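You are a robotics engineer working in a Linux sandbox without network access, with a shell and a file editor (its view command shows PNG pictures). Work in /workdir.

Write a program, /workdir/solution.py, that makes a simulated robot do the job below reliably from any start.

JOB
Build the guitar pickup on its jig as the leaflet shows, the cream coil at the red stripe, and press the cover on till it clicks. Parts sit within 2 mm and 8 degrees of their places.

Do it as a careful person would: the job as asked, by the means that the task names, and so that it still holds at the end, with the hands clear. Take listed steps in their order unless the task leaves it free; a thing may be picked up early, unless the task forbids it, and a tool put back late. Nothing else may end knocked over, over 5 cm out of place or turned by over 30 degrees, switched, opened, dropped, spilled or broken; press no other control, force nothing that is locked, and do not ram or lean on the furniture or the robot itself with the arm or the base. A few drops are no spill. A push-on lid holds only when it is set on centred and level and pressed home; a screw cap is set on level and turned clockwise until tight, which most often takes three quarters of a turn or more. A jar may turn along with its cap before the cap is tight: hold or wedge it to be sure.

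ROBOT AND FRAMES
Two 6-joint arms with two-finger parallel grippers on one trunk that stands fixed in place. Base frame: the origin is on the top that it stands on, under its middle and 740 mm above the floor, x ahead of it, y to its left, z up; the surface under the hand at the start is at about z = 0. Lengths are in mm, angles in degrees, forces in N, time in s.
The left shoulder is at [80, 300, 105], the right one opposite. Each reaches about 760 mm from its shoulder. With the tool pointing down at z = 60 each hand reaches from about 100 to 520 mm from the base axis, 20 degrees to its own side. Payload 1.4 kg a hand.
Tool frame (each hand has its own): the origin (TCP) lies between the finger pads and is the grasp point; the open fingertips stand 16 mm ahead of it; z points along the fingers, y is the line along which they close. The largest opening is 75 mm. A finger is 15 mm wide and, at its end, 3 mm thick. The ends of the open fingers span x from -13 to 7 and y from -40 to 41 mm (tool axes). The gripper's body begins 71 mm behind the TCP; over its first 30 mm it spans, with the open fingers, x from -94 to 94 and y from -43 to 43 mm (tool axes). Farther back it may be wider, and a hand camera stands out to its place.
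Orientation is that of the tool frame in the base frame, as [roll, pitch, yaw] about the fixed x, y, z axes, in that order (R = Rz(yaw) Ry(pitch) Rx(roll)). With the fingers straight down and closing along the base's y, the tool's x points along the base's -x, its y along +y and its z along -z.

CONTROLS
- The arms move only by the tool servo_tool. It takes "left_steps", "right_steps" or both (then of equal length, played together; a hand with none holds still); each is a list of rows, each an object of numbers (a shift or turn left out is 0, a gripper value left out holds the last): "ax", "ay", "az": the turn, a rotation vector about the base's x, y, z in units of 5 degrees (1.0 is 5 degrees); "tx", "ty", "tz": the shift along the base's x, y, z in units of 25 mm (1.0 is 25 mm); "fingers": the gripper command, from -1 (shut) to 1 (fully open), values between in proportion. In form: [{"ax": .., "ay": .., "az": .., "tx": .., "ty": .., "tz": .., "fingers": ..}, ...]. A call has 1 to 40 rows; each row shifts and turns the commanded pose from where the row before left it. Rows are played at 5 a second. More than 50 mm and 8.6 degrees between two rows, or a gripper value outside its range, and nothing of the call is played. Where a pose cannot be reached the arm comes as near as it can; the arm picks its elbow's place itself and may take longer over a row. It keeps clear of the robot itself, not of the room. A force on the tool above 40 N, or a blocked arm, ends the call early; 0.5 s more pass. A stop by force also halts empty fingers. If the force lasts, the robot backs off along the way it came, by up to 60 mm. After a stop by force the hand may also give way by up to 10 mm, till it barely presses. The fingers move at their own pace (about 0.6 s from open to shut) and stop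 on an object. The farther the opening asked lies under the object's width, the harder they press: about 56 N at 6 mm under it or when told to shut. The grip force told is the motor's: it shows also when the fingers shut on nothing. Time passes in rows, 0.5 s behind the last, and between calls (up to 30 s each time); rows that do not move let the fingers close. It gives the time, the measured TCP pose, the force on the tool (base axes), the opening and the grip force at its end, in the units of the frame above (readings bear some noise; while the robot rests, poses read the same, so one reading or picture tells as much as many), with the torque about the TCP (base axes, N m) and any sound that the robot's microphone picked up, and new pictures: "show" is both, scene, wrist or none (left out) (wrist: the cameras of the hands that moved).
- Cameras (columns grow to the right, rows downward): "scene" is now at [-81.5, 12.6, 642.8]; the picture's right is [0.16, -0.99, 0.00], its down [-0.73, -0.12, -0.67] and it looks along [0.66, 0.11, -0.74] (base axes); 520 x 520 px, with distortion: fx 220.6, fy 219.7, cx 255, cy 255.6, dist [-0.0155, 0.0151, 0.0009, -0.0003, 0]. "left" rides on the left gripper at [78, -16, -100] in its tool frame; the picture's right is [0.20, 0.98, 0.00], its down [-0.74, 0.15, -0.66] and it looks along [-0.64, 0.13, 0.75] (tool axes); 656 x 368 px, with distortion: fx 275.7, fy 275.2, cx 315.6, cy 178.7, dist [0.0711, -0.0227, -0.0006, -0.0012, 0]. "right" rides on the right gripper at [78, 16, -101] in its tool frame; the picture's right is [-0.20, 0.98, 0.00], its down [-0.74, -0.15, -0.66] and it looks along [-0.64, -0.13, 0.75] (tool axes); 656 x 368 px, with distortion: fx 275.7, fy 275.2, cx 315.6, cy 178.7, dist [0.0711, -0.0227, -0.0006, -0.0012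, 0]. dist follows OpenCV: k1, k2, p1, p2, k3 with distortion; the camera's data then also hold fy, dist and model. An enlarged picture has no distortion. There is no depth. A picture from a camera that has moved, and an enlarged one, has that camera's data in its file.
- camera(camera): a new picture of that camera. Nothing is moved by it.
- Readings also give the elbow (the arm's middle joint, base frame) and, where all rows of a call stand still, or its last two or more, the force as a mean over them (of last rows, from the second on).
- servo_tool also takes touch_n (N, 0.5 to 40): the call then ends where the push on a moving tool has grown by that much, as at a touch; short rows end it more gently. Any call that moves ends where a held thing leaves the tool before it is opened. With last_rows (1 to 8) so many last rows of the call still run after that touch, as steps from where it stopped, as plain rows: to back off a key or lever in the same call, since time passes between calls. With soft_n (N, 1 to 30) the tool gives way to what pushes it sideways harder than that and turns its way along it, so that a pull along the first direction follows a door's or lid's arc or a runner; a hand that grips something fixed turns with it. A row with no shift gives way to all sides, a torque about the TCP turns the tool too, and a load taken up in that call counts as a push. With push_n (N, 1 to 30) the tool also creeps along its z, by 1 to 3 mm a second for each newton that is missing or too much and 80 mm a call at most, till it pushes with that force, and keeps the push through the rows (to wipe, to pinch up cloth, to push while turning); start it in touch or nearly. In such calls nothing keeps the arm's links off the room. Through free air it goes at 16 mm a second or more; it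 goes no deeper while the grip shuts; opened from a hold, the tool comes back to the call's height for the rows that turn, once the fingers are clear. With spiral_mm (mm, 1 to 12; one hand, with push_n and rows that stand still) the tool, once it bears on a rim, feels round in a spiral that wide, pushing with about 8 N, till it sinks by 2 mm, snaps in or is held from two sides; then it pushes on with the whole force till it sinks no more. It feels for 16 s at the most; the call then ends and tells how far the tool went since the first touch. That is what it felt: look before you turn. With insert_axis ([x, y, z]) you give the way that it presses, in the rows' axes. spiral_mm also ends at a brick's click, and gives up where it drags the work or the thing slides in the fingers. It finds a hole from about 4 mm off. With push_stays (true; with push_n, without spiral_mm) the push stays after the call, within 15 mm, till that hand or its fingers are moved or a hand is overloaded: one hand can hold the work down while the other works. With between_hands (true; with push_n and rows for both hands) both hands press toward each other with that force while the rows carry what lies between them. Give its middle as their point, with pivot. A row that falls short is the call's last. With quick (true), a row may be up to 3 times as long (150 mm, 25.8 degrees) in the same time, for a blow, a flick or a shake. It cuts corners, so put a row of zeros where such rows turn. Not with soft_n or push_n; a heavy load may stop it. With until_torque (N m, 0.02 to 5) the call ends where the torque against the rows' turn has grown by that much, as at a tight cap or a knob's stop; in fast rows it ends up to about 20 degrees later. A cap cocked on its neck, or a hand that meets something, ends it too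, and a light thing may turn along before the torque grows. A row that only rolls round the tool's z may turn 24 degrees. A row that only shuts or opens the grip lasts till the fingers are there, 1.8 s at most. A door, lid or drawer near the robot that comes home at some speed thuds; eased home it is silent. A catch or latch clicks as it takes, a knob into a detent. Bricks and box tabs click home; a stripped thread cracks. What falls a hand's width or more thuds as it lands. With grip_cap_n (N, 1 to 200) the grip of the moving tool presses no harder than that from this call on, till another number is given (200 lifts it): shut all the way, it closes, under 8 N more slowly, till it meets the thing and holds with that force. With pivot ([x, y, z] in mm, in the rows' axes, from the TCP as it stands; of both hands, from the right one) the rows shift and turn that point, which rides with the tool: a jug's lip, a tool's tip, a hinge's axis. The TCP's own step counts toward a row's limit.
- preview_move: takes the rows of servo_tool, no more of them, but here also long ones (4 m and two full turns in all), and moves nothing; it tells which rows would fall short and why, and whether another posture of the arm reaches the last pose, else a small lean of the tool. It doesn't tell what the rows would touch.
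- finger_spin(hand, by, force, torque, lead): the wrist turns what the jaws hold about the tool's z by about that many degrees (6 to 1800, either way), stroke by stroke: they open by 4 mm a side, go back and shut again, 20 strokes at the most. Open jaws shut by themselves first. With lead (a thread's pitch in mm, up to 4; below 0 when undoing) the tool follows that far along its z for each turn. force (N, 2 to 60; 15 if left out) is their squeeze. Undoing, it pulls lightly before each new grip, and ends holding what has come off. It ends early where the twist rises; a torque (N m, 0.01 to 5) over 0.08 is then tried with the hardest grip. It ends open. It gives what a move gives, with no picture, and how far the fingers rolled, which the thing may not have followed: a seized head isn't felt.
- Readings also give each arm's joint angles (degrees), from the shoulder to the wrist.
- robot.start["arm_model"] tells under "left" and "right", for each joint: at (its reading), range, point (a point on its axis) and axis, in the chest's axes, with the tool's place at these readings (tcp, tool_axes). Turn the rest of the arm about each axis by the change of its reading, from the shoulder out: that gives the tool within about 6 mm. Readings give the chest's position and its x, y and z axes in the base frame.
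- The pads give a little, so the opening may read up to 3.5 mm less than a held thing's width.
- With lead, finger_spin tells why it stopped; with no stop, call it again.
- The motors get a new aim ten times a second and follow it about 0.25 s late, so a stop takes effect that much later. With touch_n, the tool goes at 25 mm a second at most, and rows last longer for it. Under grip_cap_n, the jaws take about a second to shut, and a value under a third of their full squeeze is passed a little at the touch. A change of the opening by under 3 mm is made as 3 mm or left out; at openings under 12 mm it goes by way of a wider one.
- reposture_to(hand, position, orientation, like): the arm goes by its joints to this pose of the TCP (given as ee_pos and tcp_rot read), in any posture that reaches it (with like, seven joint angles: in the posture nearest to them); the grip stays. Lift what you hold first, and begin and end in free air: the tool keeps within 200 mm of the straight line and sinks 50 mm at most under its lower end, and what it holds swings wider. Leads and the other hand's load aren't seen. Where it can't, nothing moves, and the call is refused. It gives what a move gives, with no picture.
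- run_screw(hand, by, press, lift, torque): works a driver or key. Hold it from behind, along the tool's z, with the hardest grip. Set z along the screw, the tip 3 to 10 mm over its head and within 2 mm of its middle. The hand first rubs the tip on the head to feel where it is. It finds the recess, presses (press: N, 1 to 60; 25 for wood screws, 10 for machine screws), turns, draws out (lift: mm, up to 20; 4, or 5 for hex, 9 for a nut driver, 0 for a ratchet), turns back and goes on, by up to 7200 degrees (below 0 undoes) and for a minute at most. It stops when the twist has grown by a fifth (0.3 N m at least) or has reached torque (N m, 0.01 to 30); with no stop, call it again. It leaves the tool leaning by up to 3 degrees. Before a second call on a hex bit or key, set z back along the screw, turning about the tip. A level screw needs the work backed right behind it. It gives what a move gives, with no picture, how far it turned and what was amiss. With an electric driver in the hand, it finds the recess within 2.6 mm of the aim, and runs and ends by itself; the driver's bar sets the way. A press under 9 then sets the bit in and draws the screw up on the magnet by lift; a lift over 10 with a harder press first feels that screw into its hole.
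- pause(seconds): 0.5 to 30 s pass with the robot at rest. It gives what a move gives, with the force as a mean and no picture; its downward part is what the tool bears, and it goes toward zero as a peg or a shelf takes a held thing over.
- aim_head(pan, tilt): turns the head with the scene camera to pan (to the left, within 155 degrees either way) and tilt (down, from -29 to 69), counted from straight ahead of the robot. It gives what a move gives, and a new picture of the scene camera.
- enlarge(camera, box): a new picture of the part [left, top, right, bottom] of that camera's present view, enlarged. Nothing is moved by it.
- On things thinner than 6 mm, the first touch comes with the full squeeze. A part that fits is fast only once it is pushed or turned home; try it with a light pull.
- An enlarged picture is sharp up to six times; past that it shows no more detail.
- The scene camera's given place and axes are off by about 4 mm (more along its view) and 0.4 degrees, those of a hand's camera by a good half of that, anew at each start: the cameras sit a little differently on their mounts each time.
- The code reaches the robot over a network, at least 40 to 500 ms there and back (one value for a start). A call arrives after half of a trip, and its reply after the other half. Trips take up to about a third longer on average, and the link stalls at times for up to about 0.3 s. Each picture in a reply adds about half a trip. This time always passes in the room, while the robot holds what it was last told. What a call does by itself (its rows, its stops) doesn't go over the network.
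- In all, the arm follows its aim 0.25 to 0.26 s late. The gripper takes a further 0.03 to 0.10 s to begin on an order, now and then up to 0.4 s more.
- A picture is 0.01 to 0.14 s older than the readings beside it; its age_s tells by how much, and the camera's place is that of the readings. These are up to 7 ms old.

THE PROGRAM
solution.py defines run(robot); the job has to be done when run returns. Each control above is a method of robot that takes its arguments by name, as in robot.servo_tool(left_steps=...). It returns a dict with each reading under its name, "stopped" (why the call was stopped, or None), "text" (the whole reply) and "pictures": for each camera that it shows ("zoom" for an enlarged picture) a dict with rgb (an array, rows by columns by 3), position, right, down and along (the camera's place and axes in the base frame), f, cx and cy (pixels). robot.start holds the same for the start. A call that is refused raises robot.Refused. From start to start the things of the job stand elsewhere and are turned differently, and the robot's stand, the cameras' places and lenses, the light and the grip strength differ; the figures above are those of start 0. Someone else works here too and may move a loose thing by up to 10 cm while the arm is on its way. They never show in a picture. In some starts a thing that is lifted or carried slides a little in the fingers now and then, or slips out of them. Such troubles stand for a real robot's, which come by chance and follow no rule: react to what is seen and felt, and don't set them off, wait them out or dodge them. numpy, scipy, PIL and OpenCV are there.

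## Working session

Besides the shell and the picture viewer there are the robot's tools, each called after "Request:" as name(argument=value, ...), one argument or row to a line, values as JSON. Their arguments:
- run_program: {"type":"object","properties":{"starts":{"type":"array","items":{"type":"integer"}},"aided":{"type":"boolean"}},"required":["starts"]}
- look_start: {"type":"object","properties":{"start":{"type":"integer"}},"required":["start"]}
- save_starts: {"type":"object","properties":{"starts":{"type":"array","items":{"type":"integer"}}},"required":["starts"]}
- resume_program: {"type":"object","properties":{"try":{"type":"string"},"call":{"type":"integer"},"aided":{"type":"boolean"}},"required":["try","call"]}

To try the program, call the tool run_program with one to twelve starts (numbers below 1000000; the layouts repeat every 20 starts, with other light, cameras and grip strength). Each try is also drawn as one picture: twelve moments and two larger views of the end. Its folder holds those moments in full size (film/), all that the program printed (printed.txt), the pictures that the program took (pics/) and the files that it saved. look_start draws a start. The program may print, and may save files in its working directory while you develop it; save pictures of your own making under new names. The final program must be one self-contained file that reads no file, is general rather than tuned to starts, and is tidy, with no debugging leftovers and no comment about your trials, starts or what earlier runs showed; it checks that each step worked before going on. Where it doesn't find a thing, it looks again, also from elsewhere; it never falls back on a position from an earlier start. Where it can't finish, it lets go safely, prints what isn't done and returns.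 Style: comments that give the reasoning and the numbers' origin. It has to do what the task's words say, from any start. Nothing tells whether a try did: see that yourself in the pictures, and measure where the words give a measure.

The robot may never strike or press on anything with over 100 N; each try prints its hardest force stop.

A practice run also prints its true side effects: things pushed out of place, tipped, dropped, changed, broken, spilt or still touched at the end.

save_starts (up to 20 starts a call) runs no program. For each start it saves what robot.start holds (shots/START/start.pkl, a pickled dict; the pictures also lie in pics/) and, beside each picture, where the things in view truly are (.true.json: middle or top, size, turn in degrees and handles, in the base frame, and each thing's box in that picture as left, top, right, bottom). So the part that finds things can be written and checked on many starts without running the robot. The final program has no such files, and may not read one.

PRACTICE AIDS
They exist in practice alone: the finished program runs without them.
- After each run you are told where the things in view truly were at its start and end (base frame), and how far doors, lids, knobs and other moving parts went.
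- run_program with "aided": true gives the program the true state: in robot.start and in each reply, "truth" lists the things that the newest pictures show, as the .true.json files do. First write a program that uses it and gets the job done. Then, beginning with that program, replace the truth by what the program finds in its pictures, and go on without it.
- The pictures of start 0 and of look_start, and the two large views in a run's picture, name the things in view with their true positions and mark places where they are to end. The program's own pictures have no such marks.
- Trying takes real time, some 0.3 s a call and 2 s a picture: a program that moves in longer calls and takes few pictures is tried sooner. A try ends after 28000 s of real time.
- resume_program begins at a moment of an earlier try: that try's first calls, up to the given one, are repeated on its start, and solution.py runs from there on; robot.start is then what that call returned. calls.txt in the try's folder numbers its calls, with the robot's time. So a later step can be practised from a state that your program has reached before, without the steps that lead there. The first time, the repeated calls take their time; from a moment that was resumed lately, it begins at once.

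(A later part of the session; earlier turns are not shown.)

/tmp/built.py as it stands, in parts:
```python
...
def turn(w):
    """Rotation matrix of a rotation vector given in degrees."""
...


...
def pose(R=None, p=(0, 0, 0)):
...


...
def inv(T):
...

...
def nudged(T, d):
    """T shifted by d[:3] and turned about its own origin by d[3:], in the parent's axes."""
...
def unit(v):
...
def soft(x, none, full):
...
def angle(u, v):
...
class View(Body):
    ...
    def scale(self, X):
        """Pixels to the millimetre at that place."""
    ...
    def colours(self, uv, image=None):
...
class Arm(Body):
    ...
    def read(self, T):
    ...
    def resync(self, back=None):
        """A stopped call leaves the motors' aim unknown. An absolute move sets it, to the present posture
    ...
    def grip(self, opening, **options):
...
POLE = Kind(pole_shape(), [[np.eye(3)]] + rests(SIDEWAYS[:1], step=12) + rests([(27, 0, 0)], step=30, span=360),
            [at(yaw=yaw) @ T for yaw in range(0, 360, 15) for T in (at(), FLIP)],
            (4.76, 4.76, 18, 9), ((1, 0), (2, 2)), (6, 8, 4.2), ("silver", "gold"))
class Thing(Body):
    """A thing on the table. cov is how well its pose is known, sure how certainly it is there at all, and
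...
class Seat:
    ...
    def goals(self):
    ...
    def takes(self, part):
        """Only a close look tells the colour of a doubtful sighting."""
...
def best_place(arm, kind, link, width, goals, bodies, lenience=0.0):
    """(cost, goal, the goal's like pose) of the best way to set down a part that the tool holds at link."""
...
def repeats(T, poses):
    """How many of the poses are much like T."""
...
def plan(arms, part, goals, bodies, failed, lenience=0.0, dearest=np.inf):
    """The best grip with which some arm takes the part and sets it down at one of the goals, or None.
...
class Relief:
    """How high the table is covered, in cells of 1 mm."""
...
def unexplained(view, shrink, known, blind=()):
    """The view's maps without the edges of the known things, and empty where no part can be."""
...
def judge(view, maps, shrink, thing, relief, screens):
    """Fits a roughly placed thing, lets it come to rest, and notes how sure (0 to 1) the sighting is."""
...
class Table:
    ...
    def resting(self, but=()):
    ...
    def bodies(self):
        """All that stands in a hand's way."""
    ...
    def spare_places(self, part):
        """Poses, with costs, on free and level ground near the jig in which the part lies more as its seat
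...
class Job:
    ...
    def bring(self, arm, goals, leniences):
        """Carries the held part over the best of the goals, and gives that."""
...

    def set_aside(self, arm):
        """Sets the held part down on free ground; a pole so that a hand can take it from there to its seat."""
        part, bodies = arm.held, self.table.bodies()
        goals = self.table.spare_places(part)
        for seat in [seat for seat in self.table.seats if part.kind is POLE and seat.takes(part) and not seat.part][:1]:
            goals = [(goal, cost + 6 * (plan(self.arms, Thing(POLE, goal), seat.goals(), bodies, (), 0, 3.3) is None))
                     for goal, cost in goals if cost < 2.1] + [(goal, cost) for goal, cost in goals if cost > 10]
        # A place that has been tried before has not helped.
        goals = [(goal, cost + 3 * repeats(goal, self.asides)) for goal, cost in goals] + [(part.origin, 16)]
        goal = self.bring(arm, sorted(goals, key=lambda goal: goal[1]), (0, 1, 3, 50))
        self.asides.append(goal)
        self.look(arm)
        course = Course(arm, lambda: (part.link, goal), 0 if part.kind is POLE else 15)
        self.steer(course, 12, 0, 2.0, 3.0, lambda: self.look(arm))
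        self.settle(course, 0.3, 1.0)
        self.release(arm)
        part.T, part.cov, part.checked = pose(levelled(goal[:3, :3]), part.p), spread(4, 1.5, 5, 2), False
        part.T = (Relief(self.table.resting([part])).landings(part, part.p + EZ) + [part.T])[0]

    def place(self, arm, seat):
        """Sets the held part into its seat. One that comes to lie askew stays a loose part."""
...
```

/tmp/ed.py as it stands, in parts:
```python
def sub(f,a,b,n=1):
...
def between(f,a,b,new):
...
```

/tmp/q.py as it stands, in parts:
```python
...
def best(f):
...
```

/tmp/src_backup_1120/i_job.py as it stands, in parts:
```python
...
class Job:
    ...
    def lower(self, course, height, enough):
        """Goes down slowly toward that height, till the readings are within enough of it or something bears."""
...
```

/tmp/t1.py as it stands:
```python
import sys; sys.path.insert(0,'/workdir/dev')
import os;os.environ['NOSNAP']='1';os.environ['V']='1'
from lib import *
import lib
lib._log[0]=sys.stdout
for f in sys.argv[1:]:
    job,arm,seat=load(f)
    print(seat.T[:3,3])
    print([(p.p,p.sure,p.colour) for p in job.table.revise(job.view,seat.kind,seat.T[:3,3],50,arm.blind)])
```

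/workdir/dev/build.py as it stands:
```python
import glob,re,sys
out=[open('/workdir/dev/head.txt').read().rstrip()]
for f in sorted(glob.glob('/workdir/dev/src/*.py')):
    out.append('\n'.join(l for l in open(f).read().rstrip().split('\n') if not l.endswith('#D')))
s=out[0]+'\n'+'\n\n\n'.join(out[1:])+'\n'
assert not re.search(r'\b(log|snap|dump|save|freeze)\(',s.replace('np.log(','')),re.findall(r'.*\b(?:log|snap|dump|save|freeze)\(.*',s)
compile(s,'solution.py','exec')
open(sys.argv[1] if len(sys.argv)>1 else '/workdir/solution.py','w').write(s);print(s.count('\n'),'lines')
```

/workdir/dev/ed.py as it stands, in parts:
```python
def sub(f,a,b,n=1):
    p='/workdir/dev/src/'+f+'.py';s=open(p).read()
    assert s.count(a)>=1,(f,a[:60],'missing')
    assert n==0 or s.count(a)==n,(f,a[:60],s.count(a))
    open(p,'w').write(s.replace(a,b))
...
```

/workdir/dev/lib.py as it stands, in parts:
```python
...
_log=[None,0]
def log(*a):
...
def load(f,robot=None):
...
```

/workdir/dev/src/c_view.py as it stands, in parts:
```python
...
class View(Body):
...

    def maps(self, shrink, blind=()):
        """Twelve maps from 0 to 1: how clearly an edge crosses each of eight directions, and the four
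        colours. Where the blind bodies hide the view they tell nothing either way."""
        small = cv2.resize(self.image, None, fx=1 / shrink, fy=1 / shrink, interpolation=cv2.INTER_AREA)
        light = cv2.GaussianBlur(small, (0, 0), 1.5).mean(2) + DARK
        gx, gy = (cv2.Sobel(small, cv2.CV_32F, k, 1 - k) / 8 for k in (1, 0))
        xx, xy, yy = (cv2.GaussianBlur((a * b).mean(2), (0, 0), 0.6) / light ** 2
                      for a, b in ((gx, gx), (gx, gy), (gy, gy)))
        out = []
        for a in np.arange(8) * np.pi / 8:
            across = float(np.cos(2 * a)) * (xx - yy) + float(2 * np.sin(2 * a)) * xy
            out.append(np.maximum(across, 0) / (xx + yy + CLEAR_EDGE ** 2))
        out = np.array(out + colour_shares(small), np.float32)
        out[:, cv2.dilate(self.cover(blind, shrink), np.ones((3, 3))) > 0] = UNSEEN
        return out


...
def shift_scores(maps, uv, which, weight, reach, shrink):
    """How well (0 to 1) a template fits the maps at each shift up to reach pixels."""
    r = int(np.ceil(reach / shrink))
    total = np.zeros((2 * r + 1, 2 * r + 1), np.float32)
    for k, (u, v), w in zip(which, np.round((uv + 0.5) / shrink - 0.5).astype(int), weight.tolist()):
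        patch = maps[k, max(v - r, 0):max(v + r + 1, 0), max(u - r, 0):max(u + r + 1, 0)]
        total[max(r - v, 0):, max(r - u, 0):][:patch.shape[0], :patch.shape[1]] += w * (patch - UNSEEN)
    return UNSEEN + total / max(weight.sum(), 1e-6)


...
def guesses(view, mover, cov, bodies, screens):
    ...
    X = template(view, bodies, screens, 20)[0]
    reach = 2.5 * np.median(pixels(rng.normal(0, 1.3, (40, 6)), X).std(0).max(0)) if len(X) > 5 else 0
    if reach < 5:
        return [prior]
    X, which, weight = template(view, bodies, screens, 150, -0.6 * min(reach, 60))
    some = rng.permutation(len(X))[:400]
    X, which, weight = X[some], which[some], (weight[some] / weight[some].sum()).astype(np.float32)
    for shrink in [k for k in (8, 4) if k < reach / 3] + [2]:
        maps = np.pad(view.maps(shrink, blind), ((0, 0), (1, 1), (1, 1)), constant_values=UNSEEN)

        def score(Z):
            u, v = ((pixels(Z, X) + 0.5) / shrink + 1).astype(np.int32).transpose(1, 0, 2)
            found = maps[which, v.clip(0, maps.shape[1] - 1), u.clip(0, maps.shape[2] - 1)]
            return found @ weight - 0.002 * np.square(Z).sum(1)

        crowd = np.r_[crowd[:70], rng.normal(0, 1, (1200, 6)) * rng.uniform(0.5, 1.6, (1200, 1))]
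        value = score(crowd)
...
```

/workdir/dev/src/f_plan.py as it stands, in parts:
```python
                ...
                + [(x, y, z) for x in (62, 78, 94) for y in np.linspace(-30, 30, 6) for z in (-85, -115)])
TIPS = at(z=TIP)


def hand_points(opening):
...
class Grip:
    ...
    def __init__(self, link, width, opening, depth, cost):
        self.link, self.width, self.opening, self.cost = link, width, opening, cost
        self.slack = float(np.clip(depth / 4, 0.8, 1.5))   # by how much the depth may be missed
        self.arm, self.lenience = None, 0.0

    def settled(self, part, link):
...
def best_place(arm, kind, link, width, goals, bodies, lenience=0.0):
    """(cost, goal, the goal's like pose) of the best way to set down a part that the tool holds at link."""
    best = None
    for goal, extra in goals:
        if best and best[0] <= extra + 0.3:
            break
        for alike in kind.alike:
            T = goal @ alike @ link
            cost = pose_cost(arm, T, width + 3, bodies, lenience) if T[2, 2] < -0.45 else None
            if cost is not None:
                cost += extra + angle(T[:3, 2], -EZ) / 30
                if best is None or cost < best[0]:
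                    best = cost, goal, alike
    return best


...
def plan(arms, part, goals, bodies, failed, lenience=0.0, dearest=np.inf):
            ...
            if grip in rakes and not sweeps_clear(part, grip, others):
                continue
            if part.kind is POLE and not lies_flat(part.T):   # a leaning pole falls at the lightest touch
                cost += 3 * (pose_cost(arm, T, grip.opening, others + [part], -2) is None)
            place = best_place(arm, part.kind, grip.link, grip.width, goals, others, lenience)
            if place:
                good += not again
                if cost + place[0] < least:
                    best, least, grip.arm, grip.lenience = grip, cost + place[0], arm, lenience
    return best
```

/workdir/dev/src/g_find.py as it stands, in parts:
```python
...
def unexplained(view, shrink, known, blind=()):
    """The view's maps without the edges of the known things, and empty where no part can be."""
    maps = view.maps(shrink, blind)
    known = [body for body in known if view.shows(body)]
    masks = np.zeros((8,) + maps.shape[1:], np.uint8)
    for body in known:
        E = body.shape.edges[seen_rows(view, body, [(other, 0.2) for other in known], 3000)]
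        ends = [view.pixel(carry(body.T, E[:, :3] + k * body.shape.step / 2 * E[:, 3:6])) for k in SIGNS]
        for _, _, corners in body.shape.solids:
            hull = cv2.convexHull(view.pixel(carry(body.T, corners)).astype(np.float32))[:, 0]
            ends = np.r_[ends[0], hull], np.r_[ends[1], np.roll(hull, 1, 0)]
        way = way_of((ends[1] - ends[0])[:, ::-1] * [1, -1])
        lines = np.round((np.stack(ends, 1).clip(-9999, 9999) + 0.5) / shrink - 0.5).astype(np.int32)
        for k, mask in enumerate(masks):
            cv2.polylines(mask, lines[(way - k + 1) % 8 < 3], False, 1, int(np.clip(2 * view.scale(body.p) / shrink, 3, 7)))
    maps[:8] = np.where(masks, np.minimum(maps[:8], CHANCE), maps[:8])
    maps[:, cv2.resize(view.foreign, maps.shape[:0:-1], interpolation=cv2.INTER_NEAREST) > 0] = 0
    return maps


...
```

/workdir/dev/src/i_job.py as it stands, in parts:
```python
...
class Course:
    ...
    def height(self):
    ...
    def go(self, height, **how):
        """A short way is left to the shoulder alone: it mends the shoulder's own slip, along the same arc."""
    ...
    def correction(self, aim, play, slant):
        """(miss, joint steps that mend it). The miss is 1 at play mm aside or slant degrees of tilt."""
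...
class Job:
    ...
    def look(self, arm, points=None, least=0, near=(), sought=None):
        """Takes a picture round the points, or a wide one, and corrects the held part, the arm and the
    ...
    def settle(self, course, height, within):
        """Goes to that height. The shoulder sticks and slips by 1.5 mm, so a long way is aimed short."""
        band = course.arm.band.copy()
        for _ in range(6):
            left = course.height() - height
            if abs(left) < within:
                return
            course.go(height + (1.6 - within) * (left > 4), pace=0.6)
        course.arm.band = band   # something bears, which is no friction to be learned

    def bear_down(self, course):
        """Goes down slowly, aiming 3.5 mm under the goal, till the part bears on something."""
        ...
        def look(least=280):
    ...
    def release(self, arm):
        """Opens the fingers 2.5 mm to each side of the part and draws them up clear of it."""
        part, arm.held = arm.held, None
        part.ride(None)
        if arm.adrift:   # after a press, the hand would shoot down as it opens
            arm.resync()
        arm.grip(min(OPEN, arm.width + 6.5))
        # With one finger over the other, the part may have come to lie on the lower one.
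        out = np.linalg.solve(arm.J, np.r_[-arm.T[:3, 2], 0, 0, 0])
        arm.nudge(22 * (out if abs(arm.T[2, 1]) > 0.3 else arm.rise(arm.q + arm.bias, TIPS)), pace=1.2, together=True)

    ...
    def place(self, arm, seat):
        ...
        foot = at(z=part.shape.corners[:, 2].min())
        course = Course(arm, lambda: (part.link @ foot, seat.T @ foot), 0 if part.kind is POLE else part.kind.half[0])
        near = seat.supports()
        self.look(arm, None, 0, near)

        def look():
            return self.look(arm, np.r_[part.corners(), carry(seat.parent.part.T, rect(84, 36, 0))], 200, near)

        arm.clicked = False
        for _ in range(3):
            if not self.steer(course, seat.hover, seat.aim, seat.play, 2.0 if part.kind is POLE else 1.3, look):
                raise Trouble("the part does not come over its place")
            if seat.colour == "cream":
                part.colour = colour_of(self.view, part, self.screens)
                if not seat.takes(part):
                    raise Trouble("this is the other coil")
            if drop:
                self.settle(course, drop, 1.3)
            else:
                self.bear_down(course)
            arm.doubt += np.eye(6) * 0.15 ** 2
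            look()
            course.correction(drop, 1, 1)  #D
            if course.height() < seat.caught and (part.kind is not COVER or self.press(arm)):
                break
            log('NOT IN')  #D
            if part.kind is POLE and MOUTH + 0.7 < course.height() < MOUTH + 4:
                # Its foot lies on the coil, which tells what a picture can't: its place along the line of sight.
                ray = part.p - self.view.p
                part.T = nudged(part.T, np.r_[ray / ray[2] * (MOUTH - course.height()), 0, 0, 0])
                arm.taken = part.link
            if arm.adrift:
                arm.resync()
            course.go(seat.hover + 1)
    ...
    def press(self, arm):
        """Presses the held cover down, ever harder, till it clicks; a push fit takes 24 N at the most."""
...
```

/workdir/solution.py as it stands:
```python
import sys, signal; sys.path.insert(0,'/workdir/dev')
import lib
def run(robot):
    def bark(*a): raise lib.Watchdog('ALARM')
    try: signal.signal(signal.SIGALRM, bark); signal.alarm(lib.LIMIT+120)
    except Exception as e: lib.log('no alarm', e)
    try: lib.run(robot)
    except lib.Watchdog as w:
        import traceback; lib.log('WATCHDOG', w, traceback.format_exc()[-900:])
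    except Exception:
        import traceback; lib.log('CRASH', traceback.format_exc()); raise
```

```bash
cd /workdir; cp -r dev/src /tmp/src_backup_2340; cat > /tmp/e.py <<'E'
import sys; sys.path.insert(0,'/workdir/dev')
from ed import *
sub('i_job','''        """Goes to that height. The shoulder sticks and slips by 1.5 mm, so a long way is aimed short."""
        band = course.arm.band.copy()
        for _ in range(6):
            left = course.height() - height
            if abs(left) < within:
                return
            course.go(height + (1.6 - within) * (left > 4), pace=0.6)
        course.arm.band = band   # something bears, which is no friction to be learned
''','''        """Goes to that height, and tells whether the way down was free. The shoulder sticks and slips by
        1.5 mm, so a long way is aimed short."""
        band, left = course.arm.band.copy(), [course.height() - height]
        while abs(left[-1]) > within and len(left) < 7:
            course.go(height + (1.6 - within) * (left[-1] > 4), pace=0.6)
            left.append(course.height() - height)
        if min(left) > within:
            course.arm.band = band   # something bears, which is no friction to be learned
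        return min(left) <= within
''')
sub('i_job','''        arm.clicked = False
        for _ in range(3):
''','''        arm.clicked = False
        for _ in range(4):
''')
sub('i_job','''            if drop:
                self.settle(course, drop, 1.3)
            else:
                self.bear_down(course)
''','''            # A pole that stops short stands on the rim, even where it seems to be lower.
            if not (free := drop and self.settle(course, drop, 1.3)) and not drop:
                self.bear_down(course)
''')
between('i_job','            # A pole that stops short','            if arm.adrift:\n                arm.resync()\n            course.go(seat.hover + 1)','''            if drop:
                free = self.settle(course, drop, 1.3)   # one that stops short is on the rim, however low it seems
            else:
                free = self.bear_down(course) or True
            arm.doubt += np.eye(6) * 0.15 ** 2
            look()
            course.correction(drop, 1, 1)  #D
            if free and course.height() < seat.caught and (part.kind is not COVER or self.press(arm)):
                break
            log('NOT IN')  #D
            ray, off = unit(part.p - self.view.p), MOUTH - course.height()
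            if part.kind is POLE and 0.7 < abs(off) < 4.5 and ray[2] < -0.6:
                # Its foot lies on the coil, which tells what a picture can't: its place along the line of sight.
                part.T = nudged(part.T, np.r_[0.85 * off * ray / ray[2], 0, 0, 0])
                arm.taken = part.link
''')
E
python3 /tmp/e.py; cat dev/ed.py; sed -n '/def place/,/def press/p' dev/src/i_job.py
```

```text
def sub(f,a,b,n=1):
    p='/workdir/dev/src/'+f+'.py';s=open(p).read()
    assert s.count(a)>=1,(f,a[:60],'missing')
    assert n==0 or s.count(a)==n,(f,a[:60],s.count(a))
    open(p,'w').write(s.replace(a,b))
def between(f,a,b,new):
    p='/workdir/dev/src/'+f+'.py';s=open(p).read()
    i=s.index(a);j=s.index(b,i) if b else len(s)
    open(p,'w').write(s[:i]+new+s[j:])
    def place(self, arm, seat):
        """Sets the held part into its seat. One that comes to lie askew stays a loose part."""
        part = arm.held
        drop = self.bring(arm, seat.goals(), (0, 0.8, 1.6))[2, 3] - seat.T[2, 3]
        foot = at(z=part.shape.corners[:, 2].min())
        course = Course(arm, lambda: (part.link @ foot, seat.T @ foot), 0 if part.kind is POLE else part.kind.half[0])
        near = seat.supports()
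        self.look(arm, None, 0, near)

        def look():
            return self.look(arm, np.r_[part.corners(), carry(seat.parent.part.T, rect(84, 36, 0))], 200, near)

        arm.clicked = False
        for _ in range(4):
            if not self.steer(course, seat.hover, seat.aim, seat.play, 2.0 if part.kind is POLE else 1.3, look):
                raise Trouble("the part does not come over its place")
            if seat.colour == "cream":
                part.colour = colour_of(self.view, part, self.screens)
                if not seat.takes(part):
                    raise Trouble("this is the other coil")
            if drop:
                free = self.settle(course, drop, 1.3)   # one that stops short is on the rim, however low it seems
            else:
                free = self.bear_down(course) or True
            arm.doubt += np.eye(6) * 0.15 ** 2
            look()
            course.correction(drop, 1, 1)  #D
            if free and course.height() < seat.caught and (part.kind is not COVER or self.press(arm)):
                break
            log('NOT IN')  #D
            ray, off = unit(part.p - self.view.p), MOUTH - course.height()
            if part.kind is POLE and 0.7 < abs(off) < 4.5 and ray[2] < -0.6:
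                # Its foot lies on the coil, which tells what a picture can't: its place along the line of sight.
                part.T = nudged(part.T, np.r_[0.85 * off * ray / ray[2], 0, 0, 0])
                arm.taken = part.link
            if arm.adrift:
                arm.resync()
            course.go(seat.hover + 1)
        else:
            raise Trouble("the part does not go in")
        if part.kind is COVER:   # the click has told that it is home
            part.T = seat.T
            self.table.accept(part, seat)
            return self.release(arm)
        self.release(arm)
        arm.grip(OPEN)   # narrow fingers can hide the part
        part.T = seat.T
        look()
        dump('placed', self, arm, part, seat)  #D
        if not self.locate(part, seat):
            raise Trouble("the part is not to be seen in its place")
        self.table.accept(part, seat)

    def press(self, arm):
```

```bash
cd /workdir; cat > /tmp/e.py <<'E'
import sys; sys.path.insert(0,'/workdir/dev')
from ed import *
between('i_job','            if drop:\n                free','            if arm.adrift:\n                arm.resync()\n            course.go(seat.hover + 1)','''            # A pole that stops short stands on the hole's rim, however low it seems to be.
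            stuck = drop > 0 and not self.settle(course, drop, 1.3)
            if not drop:
                self.bear_down(course)
            arm.doubt += np.eye(6) * 0.15 ** 2
            look()
            course.correction(drop, 1, 1)  #D
            if not stuck and course.height() < seat.caught and (part.kind is not COVER or self.press(arm)):
                break
            log('NOT IN')  #D
            ray, off = unit(part.p - self.view.p), MOUTH - 0.3 - course.height()
            if part.kind is POLE and 0.9 < abs(off) < 4.5 and ray[2] < -0.6:
                # Its foot is on the coil, which tells what a picture can't: its place along the line of sight.
                part.T = nudged(part.T, np.r_[off * ray / ray[2], 0, 0, 0])
                arm.taken = part.link
''')
sub('g_find','''    """The view's maps without the edges of the known things, and empty where no part can be."""
    maps = view.maps(shrink, blind)
''','''    """The view's maps without the edges of the known things, and empty where no part can be or be seen."""
    maps = view.maps(shrink, blind, CHANCE / 2)
''')
sub('c_view','''    def maps(self, shrink, blind=()):
        """Twelve maps from 0 to 1: how clearly an edge crosses each of eight directions, and the four
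        colours. Where the blind bodies hide the view they tell nothing either way."""''','''    def maps(self, shrink, blind=(), unseen=0.0):
        """Twelve maps from 0 to 1: how clearly an edge crosses each of eight directions, and the four
        colours. Where the blind bodies hide the view they have the value unseen."""''')
sub('c_view','np.ones((3, 3))) > 0] = UNSEEN','np.ones((3, 3))) > 0] = unseen')
sub('c_view','view.maps(shrink, blind), ((0','view.maps(shrink, blind, UNSEEN), ((0')
sub('c_view','+= w * (patch - UNSEEN)\n    return UNSEEN + total','+= w * patch\n    return total')
sub('g_find','''and empty where no part can be or be seen."""''','''and low where no part can be or be seen."""''')
E
python3 /tmp/e.py; grep -n 'UNSEEN' dev/src/*; python3 /tmp/t1.py runs/034_start5/o/271_astray.pkl | awk '$NF>0.3 || /^\[/' ; python3 /tmp/t1.py runs/034_start5/o/324_astray.pkl | awk '$NF>0.3 || /^\[/'
cat > /tmp/par.py <<'E'
import re,glob,collections,numpy as np
D=collections.defaultdict(list)
for f in sorted(glob.glob('/workdir/runs/03[2-9]_*/log.txt')):
    L=[l for l in open(f).read().split('\n') if 'snap' not in l];name=None
    for i,l in enumerate(L):
        if l.startswith('=='): name=' '.join(l.split()[2:4]) if 'pole' in l or 'coil' in l else l.split()[2];full=l[:25]
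        if l.strip().startswith('look 200') and (L[i-1].strip().startswith(('held','slid','SLID'))):
            key='bobbin' if 'pole' in name else 'jig' if name=='baseplate' else 'baseplate'
            m=re.search(key+r' (\S+)/(\d+)',l)
            if m: D[name].append((float(m[1]),int(m[2]),f.split('/')[3],full))
for k,v in D.items():
    a=np.array([x[0] for x in v]);print(k,len(v),np.percentile(a,[0,1,5,25,50]).round(2),sorted(v)[:7])
E
python3 /tmp/par.py
```

```text
dev/src/c_view.py:108:UNSEEN = 0.4         # a map's value where it sees nothing: between a miss and a match
dev/src/c_view.py:313:        maps = np.pad(view.maps(shrink, blind, UNSEEN), ((0, 0), (1, 1), (1, 1)), constant_values=UNSEEN)
[ 251.81 -131.73   42.67]
      [234.48 -99.3   60.96] [0. 0. 1.] 0.53 0.33 1.00 True 0.40
[]
[ 251.42 -131.77   42.68]
      [234.51 -99.28  60.97] [0. 0. 1.] 0.53 0.34 1.00 True 0.40
      [234.89 -98.81  60.11] [-0.  0.  1.] 0.53 0.36 0.92 True 0.41
      [257.09 -76.33  30.7 ] [-0.  0.  1.] 0.56 0.19 0.35 True 0.31
      [235.69 -95.17  53.48] [-0.  1.  0.] 0.56 0.30 1.00 True 0.33
      [252.25 -78.63  30.18] [-0.11  0.54  0.84] 0.69 0.75 0.14 True 0.37
[]
baseplate 76 [0.68 0.68 0.69 0.73 0.77] [(0.68, 151, '032_start19', '== 0 baseplate try 0 call'), (0.68, 156, '032_start16', '== 0 baseplate try 0 call'), (0.68, 167, '032_start10', '== 0 baseplate try 0 call'), (0.68, 179, '034_start6', '== 0 baseplate try 0 call'), (0.69, 169, '032_start19', '== 0 baseplate try 0 call'), (0.69, 173, '032_start10', '== 0 baseplate try 0 call'), (0.69, 176, '034_start5', '== 0 baseplate try 0 call')]
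magnet 71 [0.67 0.67 0.68 0.72 0.74] [(0.67, 168, '032_start10', '== 1 magnet try 0 call 10'), (0.67, 180, '032_start10', '== 1 magnet try 0 call 10'), (0.68, 151, '033_start0', '== 1 magnet try 0 call 43'), (0.68, 162, '034_start5', '== 1 magnet try 0 call 50'), (0.68, 165, '034_start7', '== 1 magnet try 0 call 45'), (0.68, 174, '032_start10', '== 1 magnet try 0 call 10'), (0.69, 158, '033_start0', '== 1 magnet try 0 call 43')]
spacer 166 [0.69 0.69 0.72 0.76 0.8 ] [(0.69, 150, '033_start4', '== 3 spacer try 0 call 95'), (0.69, 155, '034_start4', '== 3 spacer try 0 call 86'), (0.69, 161, '033_start4', '== 3 spacer try 0 call 95'), (0.7, 131, '032_start10', '== 3 spacer try 0 call 17'), (0.7, 134, '032_start17', '== 3 spacer try 0 call 10'), (0.72, 148, '034_start7', '== 3 spacer try 0 call 10'), (0.72, 161, '033_start0', '== 3 spacer try 0 call 11')]
cream coil 89 [0.44 0.58 0.62 0.69 0.72] [(0.44, 97, '033_start2', '== 4 cream coil try 0 cal'), (0.6, 127, '032_start10', '== 4 cream coil try 0 cal'), (0.61, 112, '032_start10', '== 4 cream coil try 0 cal'), (0.62, 112, '032_start10', '== 4 cream coil try 0 cal'), (0.62, 140, '032_start10', '== 4 cream coil try 0 cal'), (0.63, 128, '032_start10', '== 4 cream coil try 0 cal'), (0.64, 136, '032_start10', '== 4 cream coil try 0 cal')]
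black coil 67 [0.68 0.68 0.69 0.72 0.74] [(0.68, 108, '033_start6', '== 5 black coil try 0 cal'), (0.68, 110, '034_start6', '== 5 black coil try 0 cal'), (0.68, 119, '032_start19', '== 5 black coil try 1 cal'), (0.69, 104, '033_start6', '== 5 black coil try 0 cal'), (0.69, 115, '032_start10', '== 5 black coil try 3 cal'), (0.69, 117, '032_start10', '== 5 black coil try 3 cal'), (0.7, 106, '032_start19', '== 5 black coil try 1 cal')]
silver pole 511 [0.6  0.67 0.71 0.83 0.88] [(0.6, 264, '033_start17', '== 11 silver pole try 0 c'), (0.64, 252, '034_start5', '== 10 silver pole try 0 c'), (0.64, 295, '034_start7', '== 6 silver pole try 0 ca'), (0.65, 308, '034_start7', '== 6 silver pole try 0 ca'), (0.66, 308, '034_start7', '== 6 silver pole try 0 ca'), (0.67, 119, '032_start2', '== 11 silver pole try 0 c'), (0.67, 259, '034_start9', '== 7 silver pole try 0 ca')]
gold pole 458 [0.33 0.54 0.64 0.72 0.8 ] [(0.33, 143, '034_start5', '== 16 gold pole try 1 cal'), (0.48, 114, '034_start5', '== 16 gold pole try 1 cal'), (0.52, 181, '032_start2', '== 17 gold pole try 0 cal'), (0.52, 247, '033_start0', '== 17 gold pole try 0 cal'), (0.54, 88, '034_start5', '== 16 gold pole try 1 cal'), (0.54, 261, '034_start2', '== 16 gold pole try 0 cal'), (0.55, 88, '034_start5', '== 16 gold pole try 1 cal')]
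cover 58 [0.42 0.54 0.67 0.73 0.76] [(0.42, 63, '034_start4', '== 18 cover try 0 call 59'), (0.63, 54, '034_start4', '== 18 cover try 0 call 59'), (0.66, 60, '034_start2', '== 18 cover try 0 call 77'), (0.67, 58, '034_start9', '== 18 cover try 0 call 78'), (0.67, 59, '034_start9', '== 18 cover try 0 call 78'), (0.67, 72, '032_start10', '== 18 cover try 0 call 91'), (0.68, 61, '034_start9', '== 18 cover try 0 call 78')]
```

```bash
cd /workdir; cat > /tmp/t3.py <<'E'
import sys; sys.path.insert(0,'/workdir/dev')
import os;os.environ['NOSNAP']='1';os.environ['V']='1'
from lib import *
import lib
lib._log[0]=sys.stdout
for f in sys.argv[1:]:
    job,arm,seat=load(f);v=job.view;known=job.table.resting()
    shrink=max(1,round(v.scale(seat.T[:3,3])*.55));print('shrink',shrink)
    maps,relief=unexplained(v,shrink,known,arm.blind),Relief(known)
    screens=[(b,.2) for b in known+arm.blind]
    for w in ((4,0,0),(-4,0,0),(0,4,0),(0,-4,0),(15,0,0),(-15,0,0),(0,15,0),(0,-15,0)):
        p=Thing(POLE,pose(turn(w),(234.48,-99.3,60.96)));print(w)
        judge(v,maps,shrink,p,relief,screens)
E
python3 /tmp/t3.py runs/034_start5/o/271_astray.pkl
```

```text
shrink 2
(4, 0, 0)
      [234.02 -97.66  60.25] [-0.1   0.14  0.98] 0.83 0.36 1.00 False 0.23
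(-4, 0, 0)
      [234.05 -97.66  60.24] [-0.1   0.14  0.98] 0.82 0.36 1.00 False 0.22
(0, 4, 0)
      [234.02 -97.66  60.25] [-0.1   0.14  0.98] 0.82 0.36 1.00 False 0.22
(0, -4, 0)
      [234.74 -98.93  60.47] [0.01 0.01 1.  ] 0.55 0.35 0.94 True 0.32
(15, 0, 0)
      [234.02 -97.66  60.26] [-0.1   0.14  0.98] 0.83 0.36 1.00 False 0.23
(-15, 0, 0)
      [233.51 -99.78  60.76] [-0.11 -0.46  0.88] 0.42 0.24 1.00 False 0.01
(0, 15, 0)
      [233.23 -98.31  60.57] [-0.17  0.09  0.98] 0.69 0.37 0.97 False 0.18
(0, -15, 0)
      [236.07 -99.43  60.27] [ 0.2  -0.11  0.97] 0.49 0.33 1.00 False 0.09
```

```bash
cd /workdir; cat > /tmp/e.py <<'E'
import sys; sys.path.insert(0,'/workdir/dev')
from ed import *
sub('f_plan','''TIPS = at(z=TIP)
''','''TIPS = at(z=TIP)
SIGHT = np.array([-78, 0, 100 + TIP])   # from the camera to the fingertips
''')
sub('f_plan','''                cost += extra + angle(T[:3, 2], -EZ) / 30
''','''                # A camera that looks along the table can't tell how far off things are.
                cost += extra + angle(T[:3, 2], -EZ) / 30 + 6 * soft(angle(T[:3, :3] @ SIGHT, -EZ), 65, 80)
''')
sub('f_plan','''        self.arm, self.lenience = None, 0.0
''','''        self.arm, self.lenience, self.total = None, 0.0, np.inf   # total is the cost of taking and placing
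''')
sub('f_plan','''                    best, least, grip.arm, grip.lenience = grip, cost + place[0], arm, lenience
''','''                    best, least = grip, cost + place[0]
                    grip.arm, grip.lenience, grip.total = arm, lenience, least
''')
E
python3 /tmp/e.py; cat > dev/t_aside.py <<'E'
import sys; sys.path.insert(0,'/workdir/dev')
import os; os.environ['NOSNAP']='1'
from lib import *
import lib; lib.log=lambda *a:0
from multiprocessing import Pool
def one(f):
    job=load(f);k=int(os.path.basename(f)[1:].split('_')[0]);tb=job.table;seat=tb.seats[k];t=time.time();out=[]
    part=Thing(POLE,pose(turn([90,0,0]),(400,0,2.4)))
    for goal,cost in tb.spare_places(part):
        if cost>2.1 or abs(goal[2,2])>.5: continue
        p=Thing(POLE,goal);g=plan(job.arms,p,seat.goals(),tb.bodies(),(),0,4.9)
        if not g: out.append('-');continue
        c,G,alike=best_place(g.arm,POLE,g.link,g.width,seat.goals(),tb.bodies());T=G@alike@g.link
        out.append('%.1f+%.1f%s%d'%(cost,g.total,g.arm.hand[0],angle(T[:3,:3]@SIGHT,-EZ)))
    return f[5:],tb.fixtures[0].p[:2].round(),' '.join(out),'%.0fs'%(time.time()-t)
if __name__=='__main__':
    with Pool(2) as P:
        for r in P.imap(one,sys.argv[1:]): print(*r)
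E
timeout 550 python3 dev/t_aside.py runs/034_start{2,4,5,6,7,9}/s{6,17}_0.pkl runs/033_start{0,3,17}/s11_0.pkl
```

```text
034_start2/s6_0.pkl [252.  76.] 0.0+7.9l21 0.5+7.0l16 0.5+6.8l16 0.5+17.8l26 1.0+9.5l21 1.0+12.5r16 1.0+6.8l16 1.0+7.0l16 1.5+6.8l16 1.5+7.1l21 - 2.0+8.1l16 37s
034_start2/s17_0.pkl [252.  76.] 0.0+10.9l21 0.5+8.0l16 0.5+6.9r21 - 1.0+6.7r21 1.0+11.1r26 1.0+6.9r21 1.0+7.9l16 1.5+6.7r21 1.5+10.1l21 - 2.0+6.8r16 44s
034_start4/s6_0.pkl [307.  29.] 0.0+7.0l21 0.5+7.1l21 0.5+6.8l21 - 1.0+6.9l21 1.0+8.0l16 1.0+10.6l21 1.0+12.8l21 1.5+9.9l16 - 1.5+6.8l21 2.0+6.8l21 48s
034_start4/s17_0.pkl [307.  29.] 0.0+8.4r26 0.5+6.7r21 0.5+7.0r21 - 1.0+6.8r21 1.0+9.6l16 1.0+11.1r21 1.0+6.9r21 1.5+11.4l16 1.5+6.7r21 1.5+7.0r21 2.0+6.8r21 44s
034_start5/s6_0.pkl [ 243. -116.] 0.0+10.4r15 0.5+7.1l15 - - 1.0+7.2l15 1.0+9.4l20 - 1.0+12.2r15 1.5+6.9l15 - - 2.0+9.2l15 31s
034_start5/s17_0.pkl [ 243. -116.] 0.0+6.8r20 0.5+8.1l16 0.5+6.9r20 0.5+7.6r25 1.0+7.9l16 1.0+6.6r20 - 1.0+7.0r20 1.5+6.6r20 - 1.5+8.3r25 2.0+6.8r20 34s
034_start6/s6_0.pkl [ 299. -120.] 0.0+6.9r16 0.5+7.1l15 0.5+7.3r21 0.5+7.2r21 1.0+8.0l20 1.0+7.0l15 1.0+7.1r16 1.0+7.1r21 1.5+6.8l15 1.5+6.7r16 1.5+6.9l15 2.0+6.8r16 61s
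034_start6/s17_0.pkl [ 299. -120.] 0.0+6.9r15 0.5+8.1l15 0.5+9.5l15 0.5+10.1r15 1.0+12.3r94 1.0+8.0l15 1.0+7.1r15 1.0+8.9r15 1.5+7.8l15 1.5+6.7r15 1.5+7.9l15 2.0+6.8r15 79s
034_start7/s6_0.pkl [302. -22.] - 0.5+7.1l15 0.5+6.8l15 0.5+16.9r94 1.0+7.0l21 - 1.0+6.9l21 - 1.5+6.8l15 1.5+13.4l94 - - 38s
034_start7/s17_0.pkl [302. -22.] 0.0+6.9r20 0.5+6.7r20 0.5+7.0r20 0.5+6.9r20 1.0+6.7r20 1.0+6.7r20 1.0+7.0r20 - 1.5+6.8r20 1.5+9.1r20 1.5+7.3r20 2.0+7.6r15 63s
034_start9/s6_0.pkl [299.  76.] 0.0+7.0l15 0.5+7.1l15 0.5+6.8l20 0.5+7.1l20 1.0+6.9l20 - 1.0+6.8l15 1.0+18.3l26 1.5+6.8l15 1.5+7.1l15 1.5+6.8l15 2.0+7.4l20 60s
034_start9/s17_0.pkl [299.  76.] 0.0+8.5l15 0.5+6.8r21 0.5+7.0r21 0.5+9.0r21 1.0+6.8r21 1.0+6.8r21 1.0+7.0r21 - 1.5+6.8r21 1.5+8.6l15 1.5+7.0r21 2.0+6.8r21 55s
033_start0/s11_0.pkl [300.  83.] 0.0+10.2l16 0.5+6.9r16 0.5+8.2r21 0.5+10.2l16 1.0+8.0r21 1.0+9.8r21 - 1.0+14.2l26 1.5+6.8r16 1.5+10.3l16 1.5+7.0r16 2.0+6.8r16 53s
033_start3/s11_0.pkl [297. -69.] 0.0+7.0r15 0.5+6.8r15 0.5+9.5r21 - 1.0+9.3r21 1.0+8.4r15 1.0+7.1r15 1.0+10.0r26 1.5+9.3r15 1.5+6.8r15 - 2.0+6.8r15 57s
033_start17/s11_0.pkl [255. -69.] 0.0+9.2r20 0.5+6.7r15 0.5+7.2r20 - 1.0+7.4r20 1.0+10.7r20 - 1.0+7.0r15 1.5+9.8r15 - 1.5+7.2r20 2.0+12.2r88 52s
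```

```bash
cd /workdir; cat > /tmp/e.py <<'E'
import sys; sys.path.insert(0,'/workdir/dev')
from ed import *
between('i_job','    def set_aside(self, arm):','        self.asides.append(goal)','''    def spare_goals(self, arm):
        """Where the held part may be set down; a pole best where a hand takes it with ease from there to its seat."""
        part, bodies = arm.held, self.table.bodies()
        # A place that has been tried before has not helped.
        goals = [(goal, cost + 3 * repeats(goal, self.asides)) for goal, cost in self.table.spare_places(part)]
        goals = sorted(goals + [(part.origin, 16)], key=lambda goal: goal[1])
        seats = [seat for seat in self.table.seats if seat.takes(part) and seat.parent.part and not seat.part]
        for goal, cost in goals if seats and part.kind is POLE else ():
            if cost < 5 and best_place(arm, POLE, inv(part.link), arm.width + 1, [(goal, 0)], bodies):
                # Standing a lying pole up takes a grip that costs 4.8, and 7 in all at the best.
                grip = plan(self.arms, Thing(POLE, goal), seats[0].goals(), bodies, (), dearest=4.9)
                if grip and grip.total < 7.6:
                    return [(goal, -3)] + goals
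        return goals

    def set_aside(self, arm):
        """Sets the held part down on free ground."""
        part = arm.held
        goal = self.bring(arm, self.spare_goals(arm), (0, 1, 3, 50))
''')
E
python3 /tmp/e.py; python3 dev/build.py /tmp/built.py
```

```text
2443 lines
```

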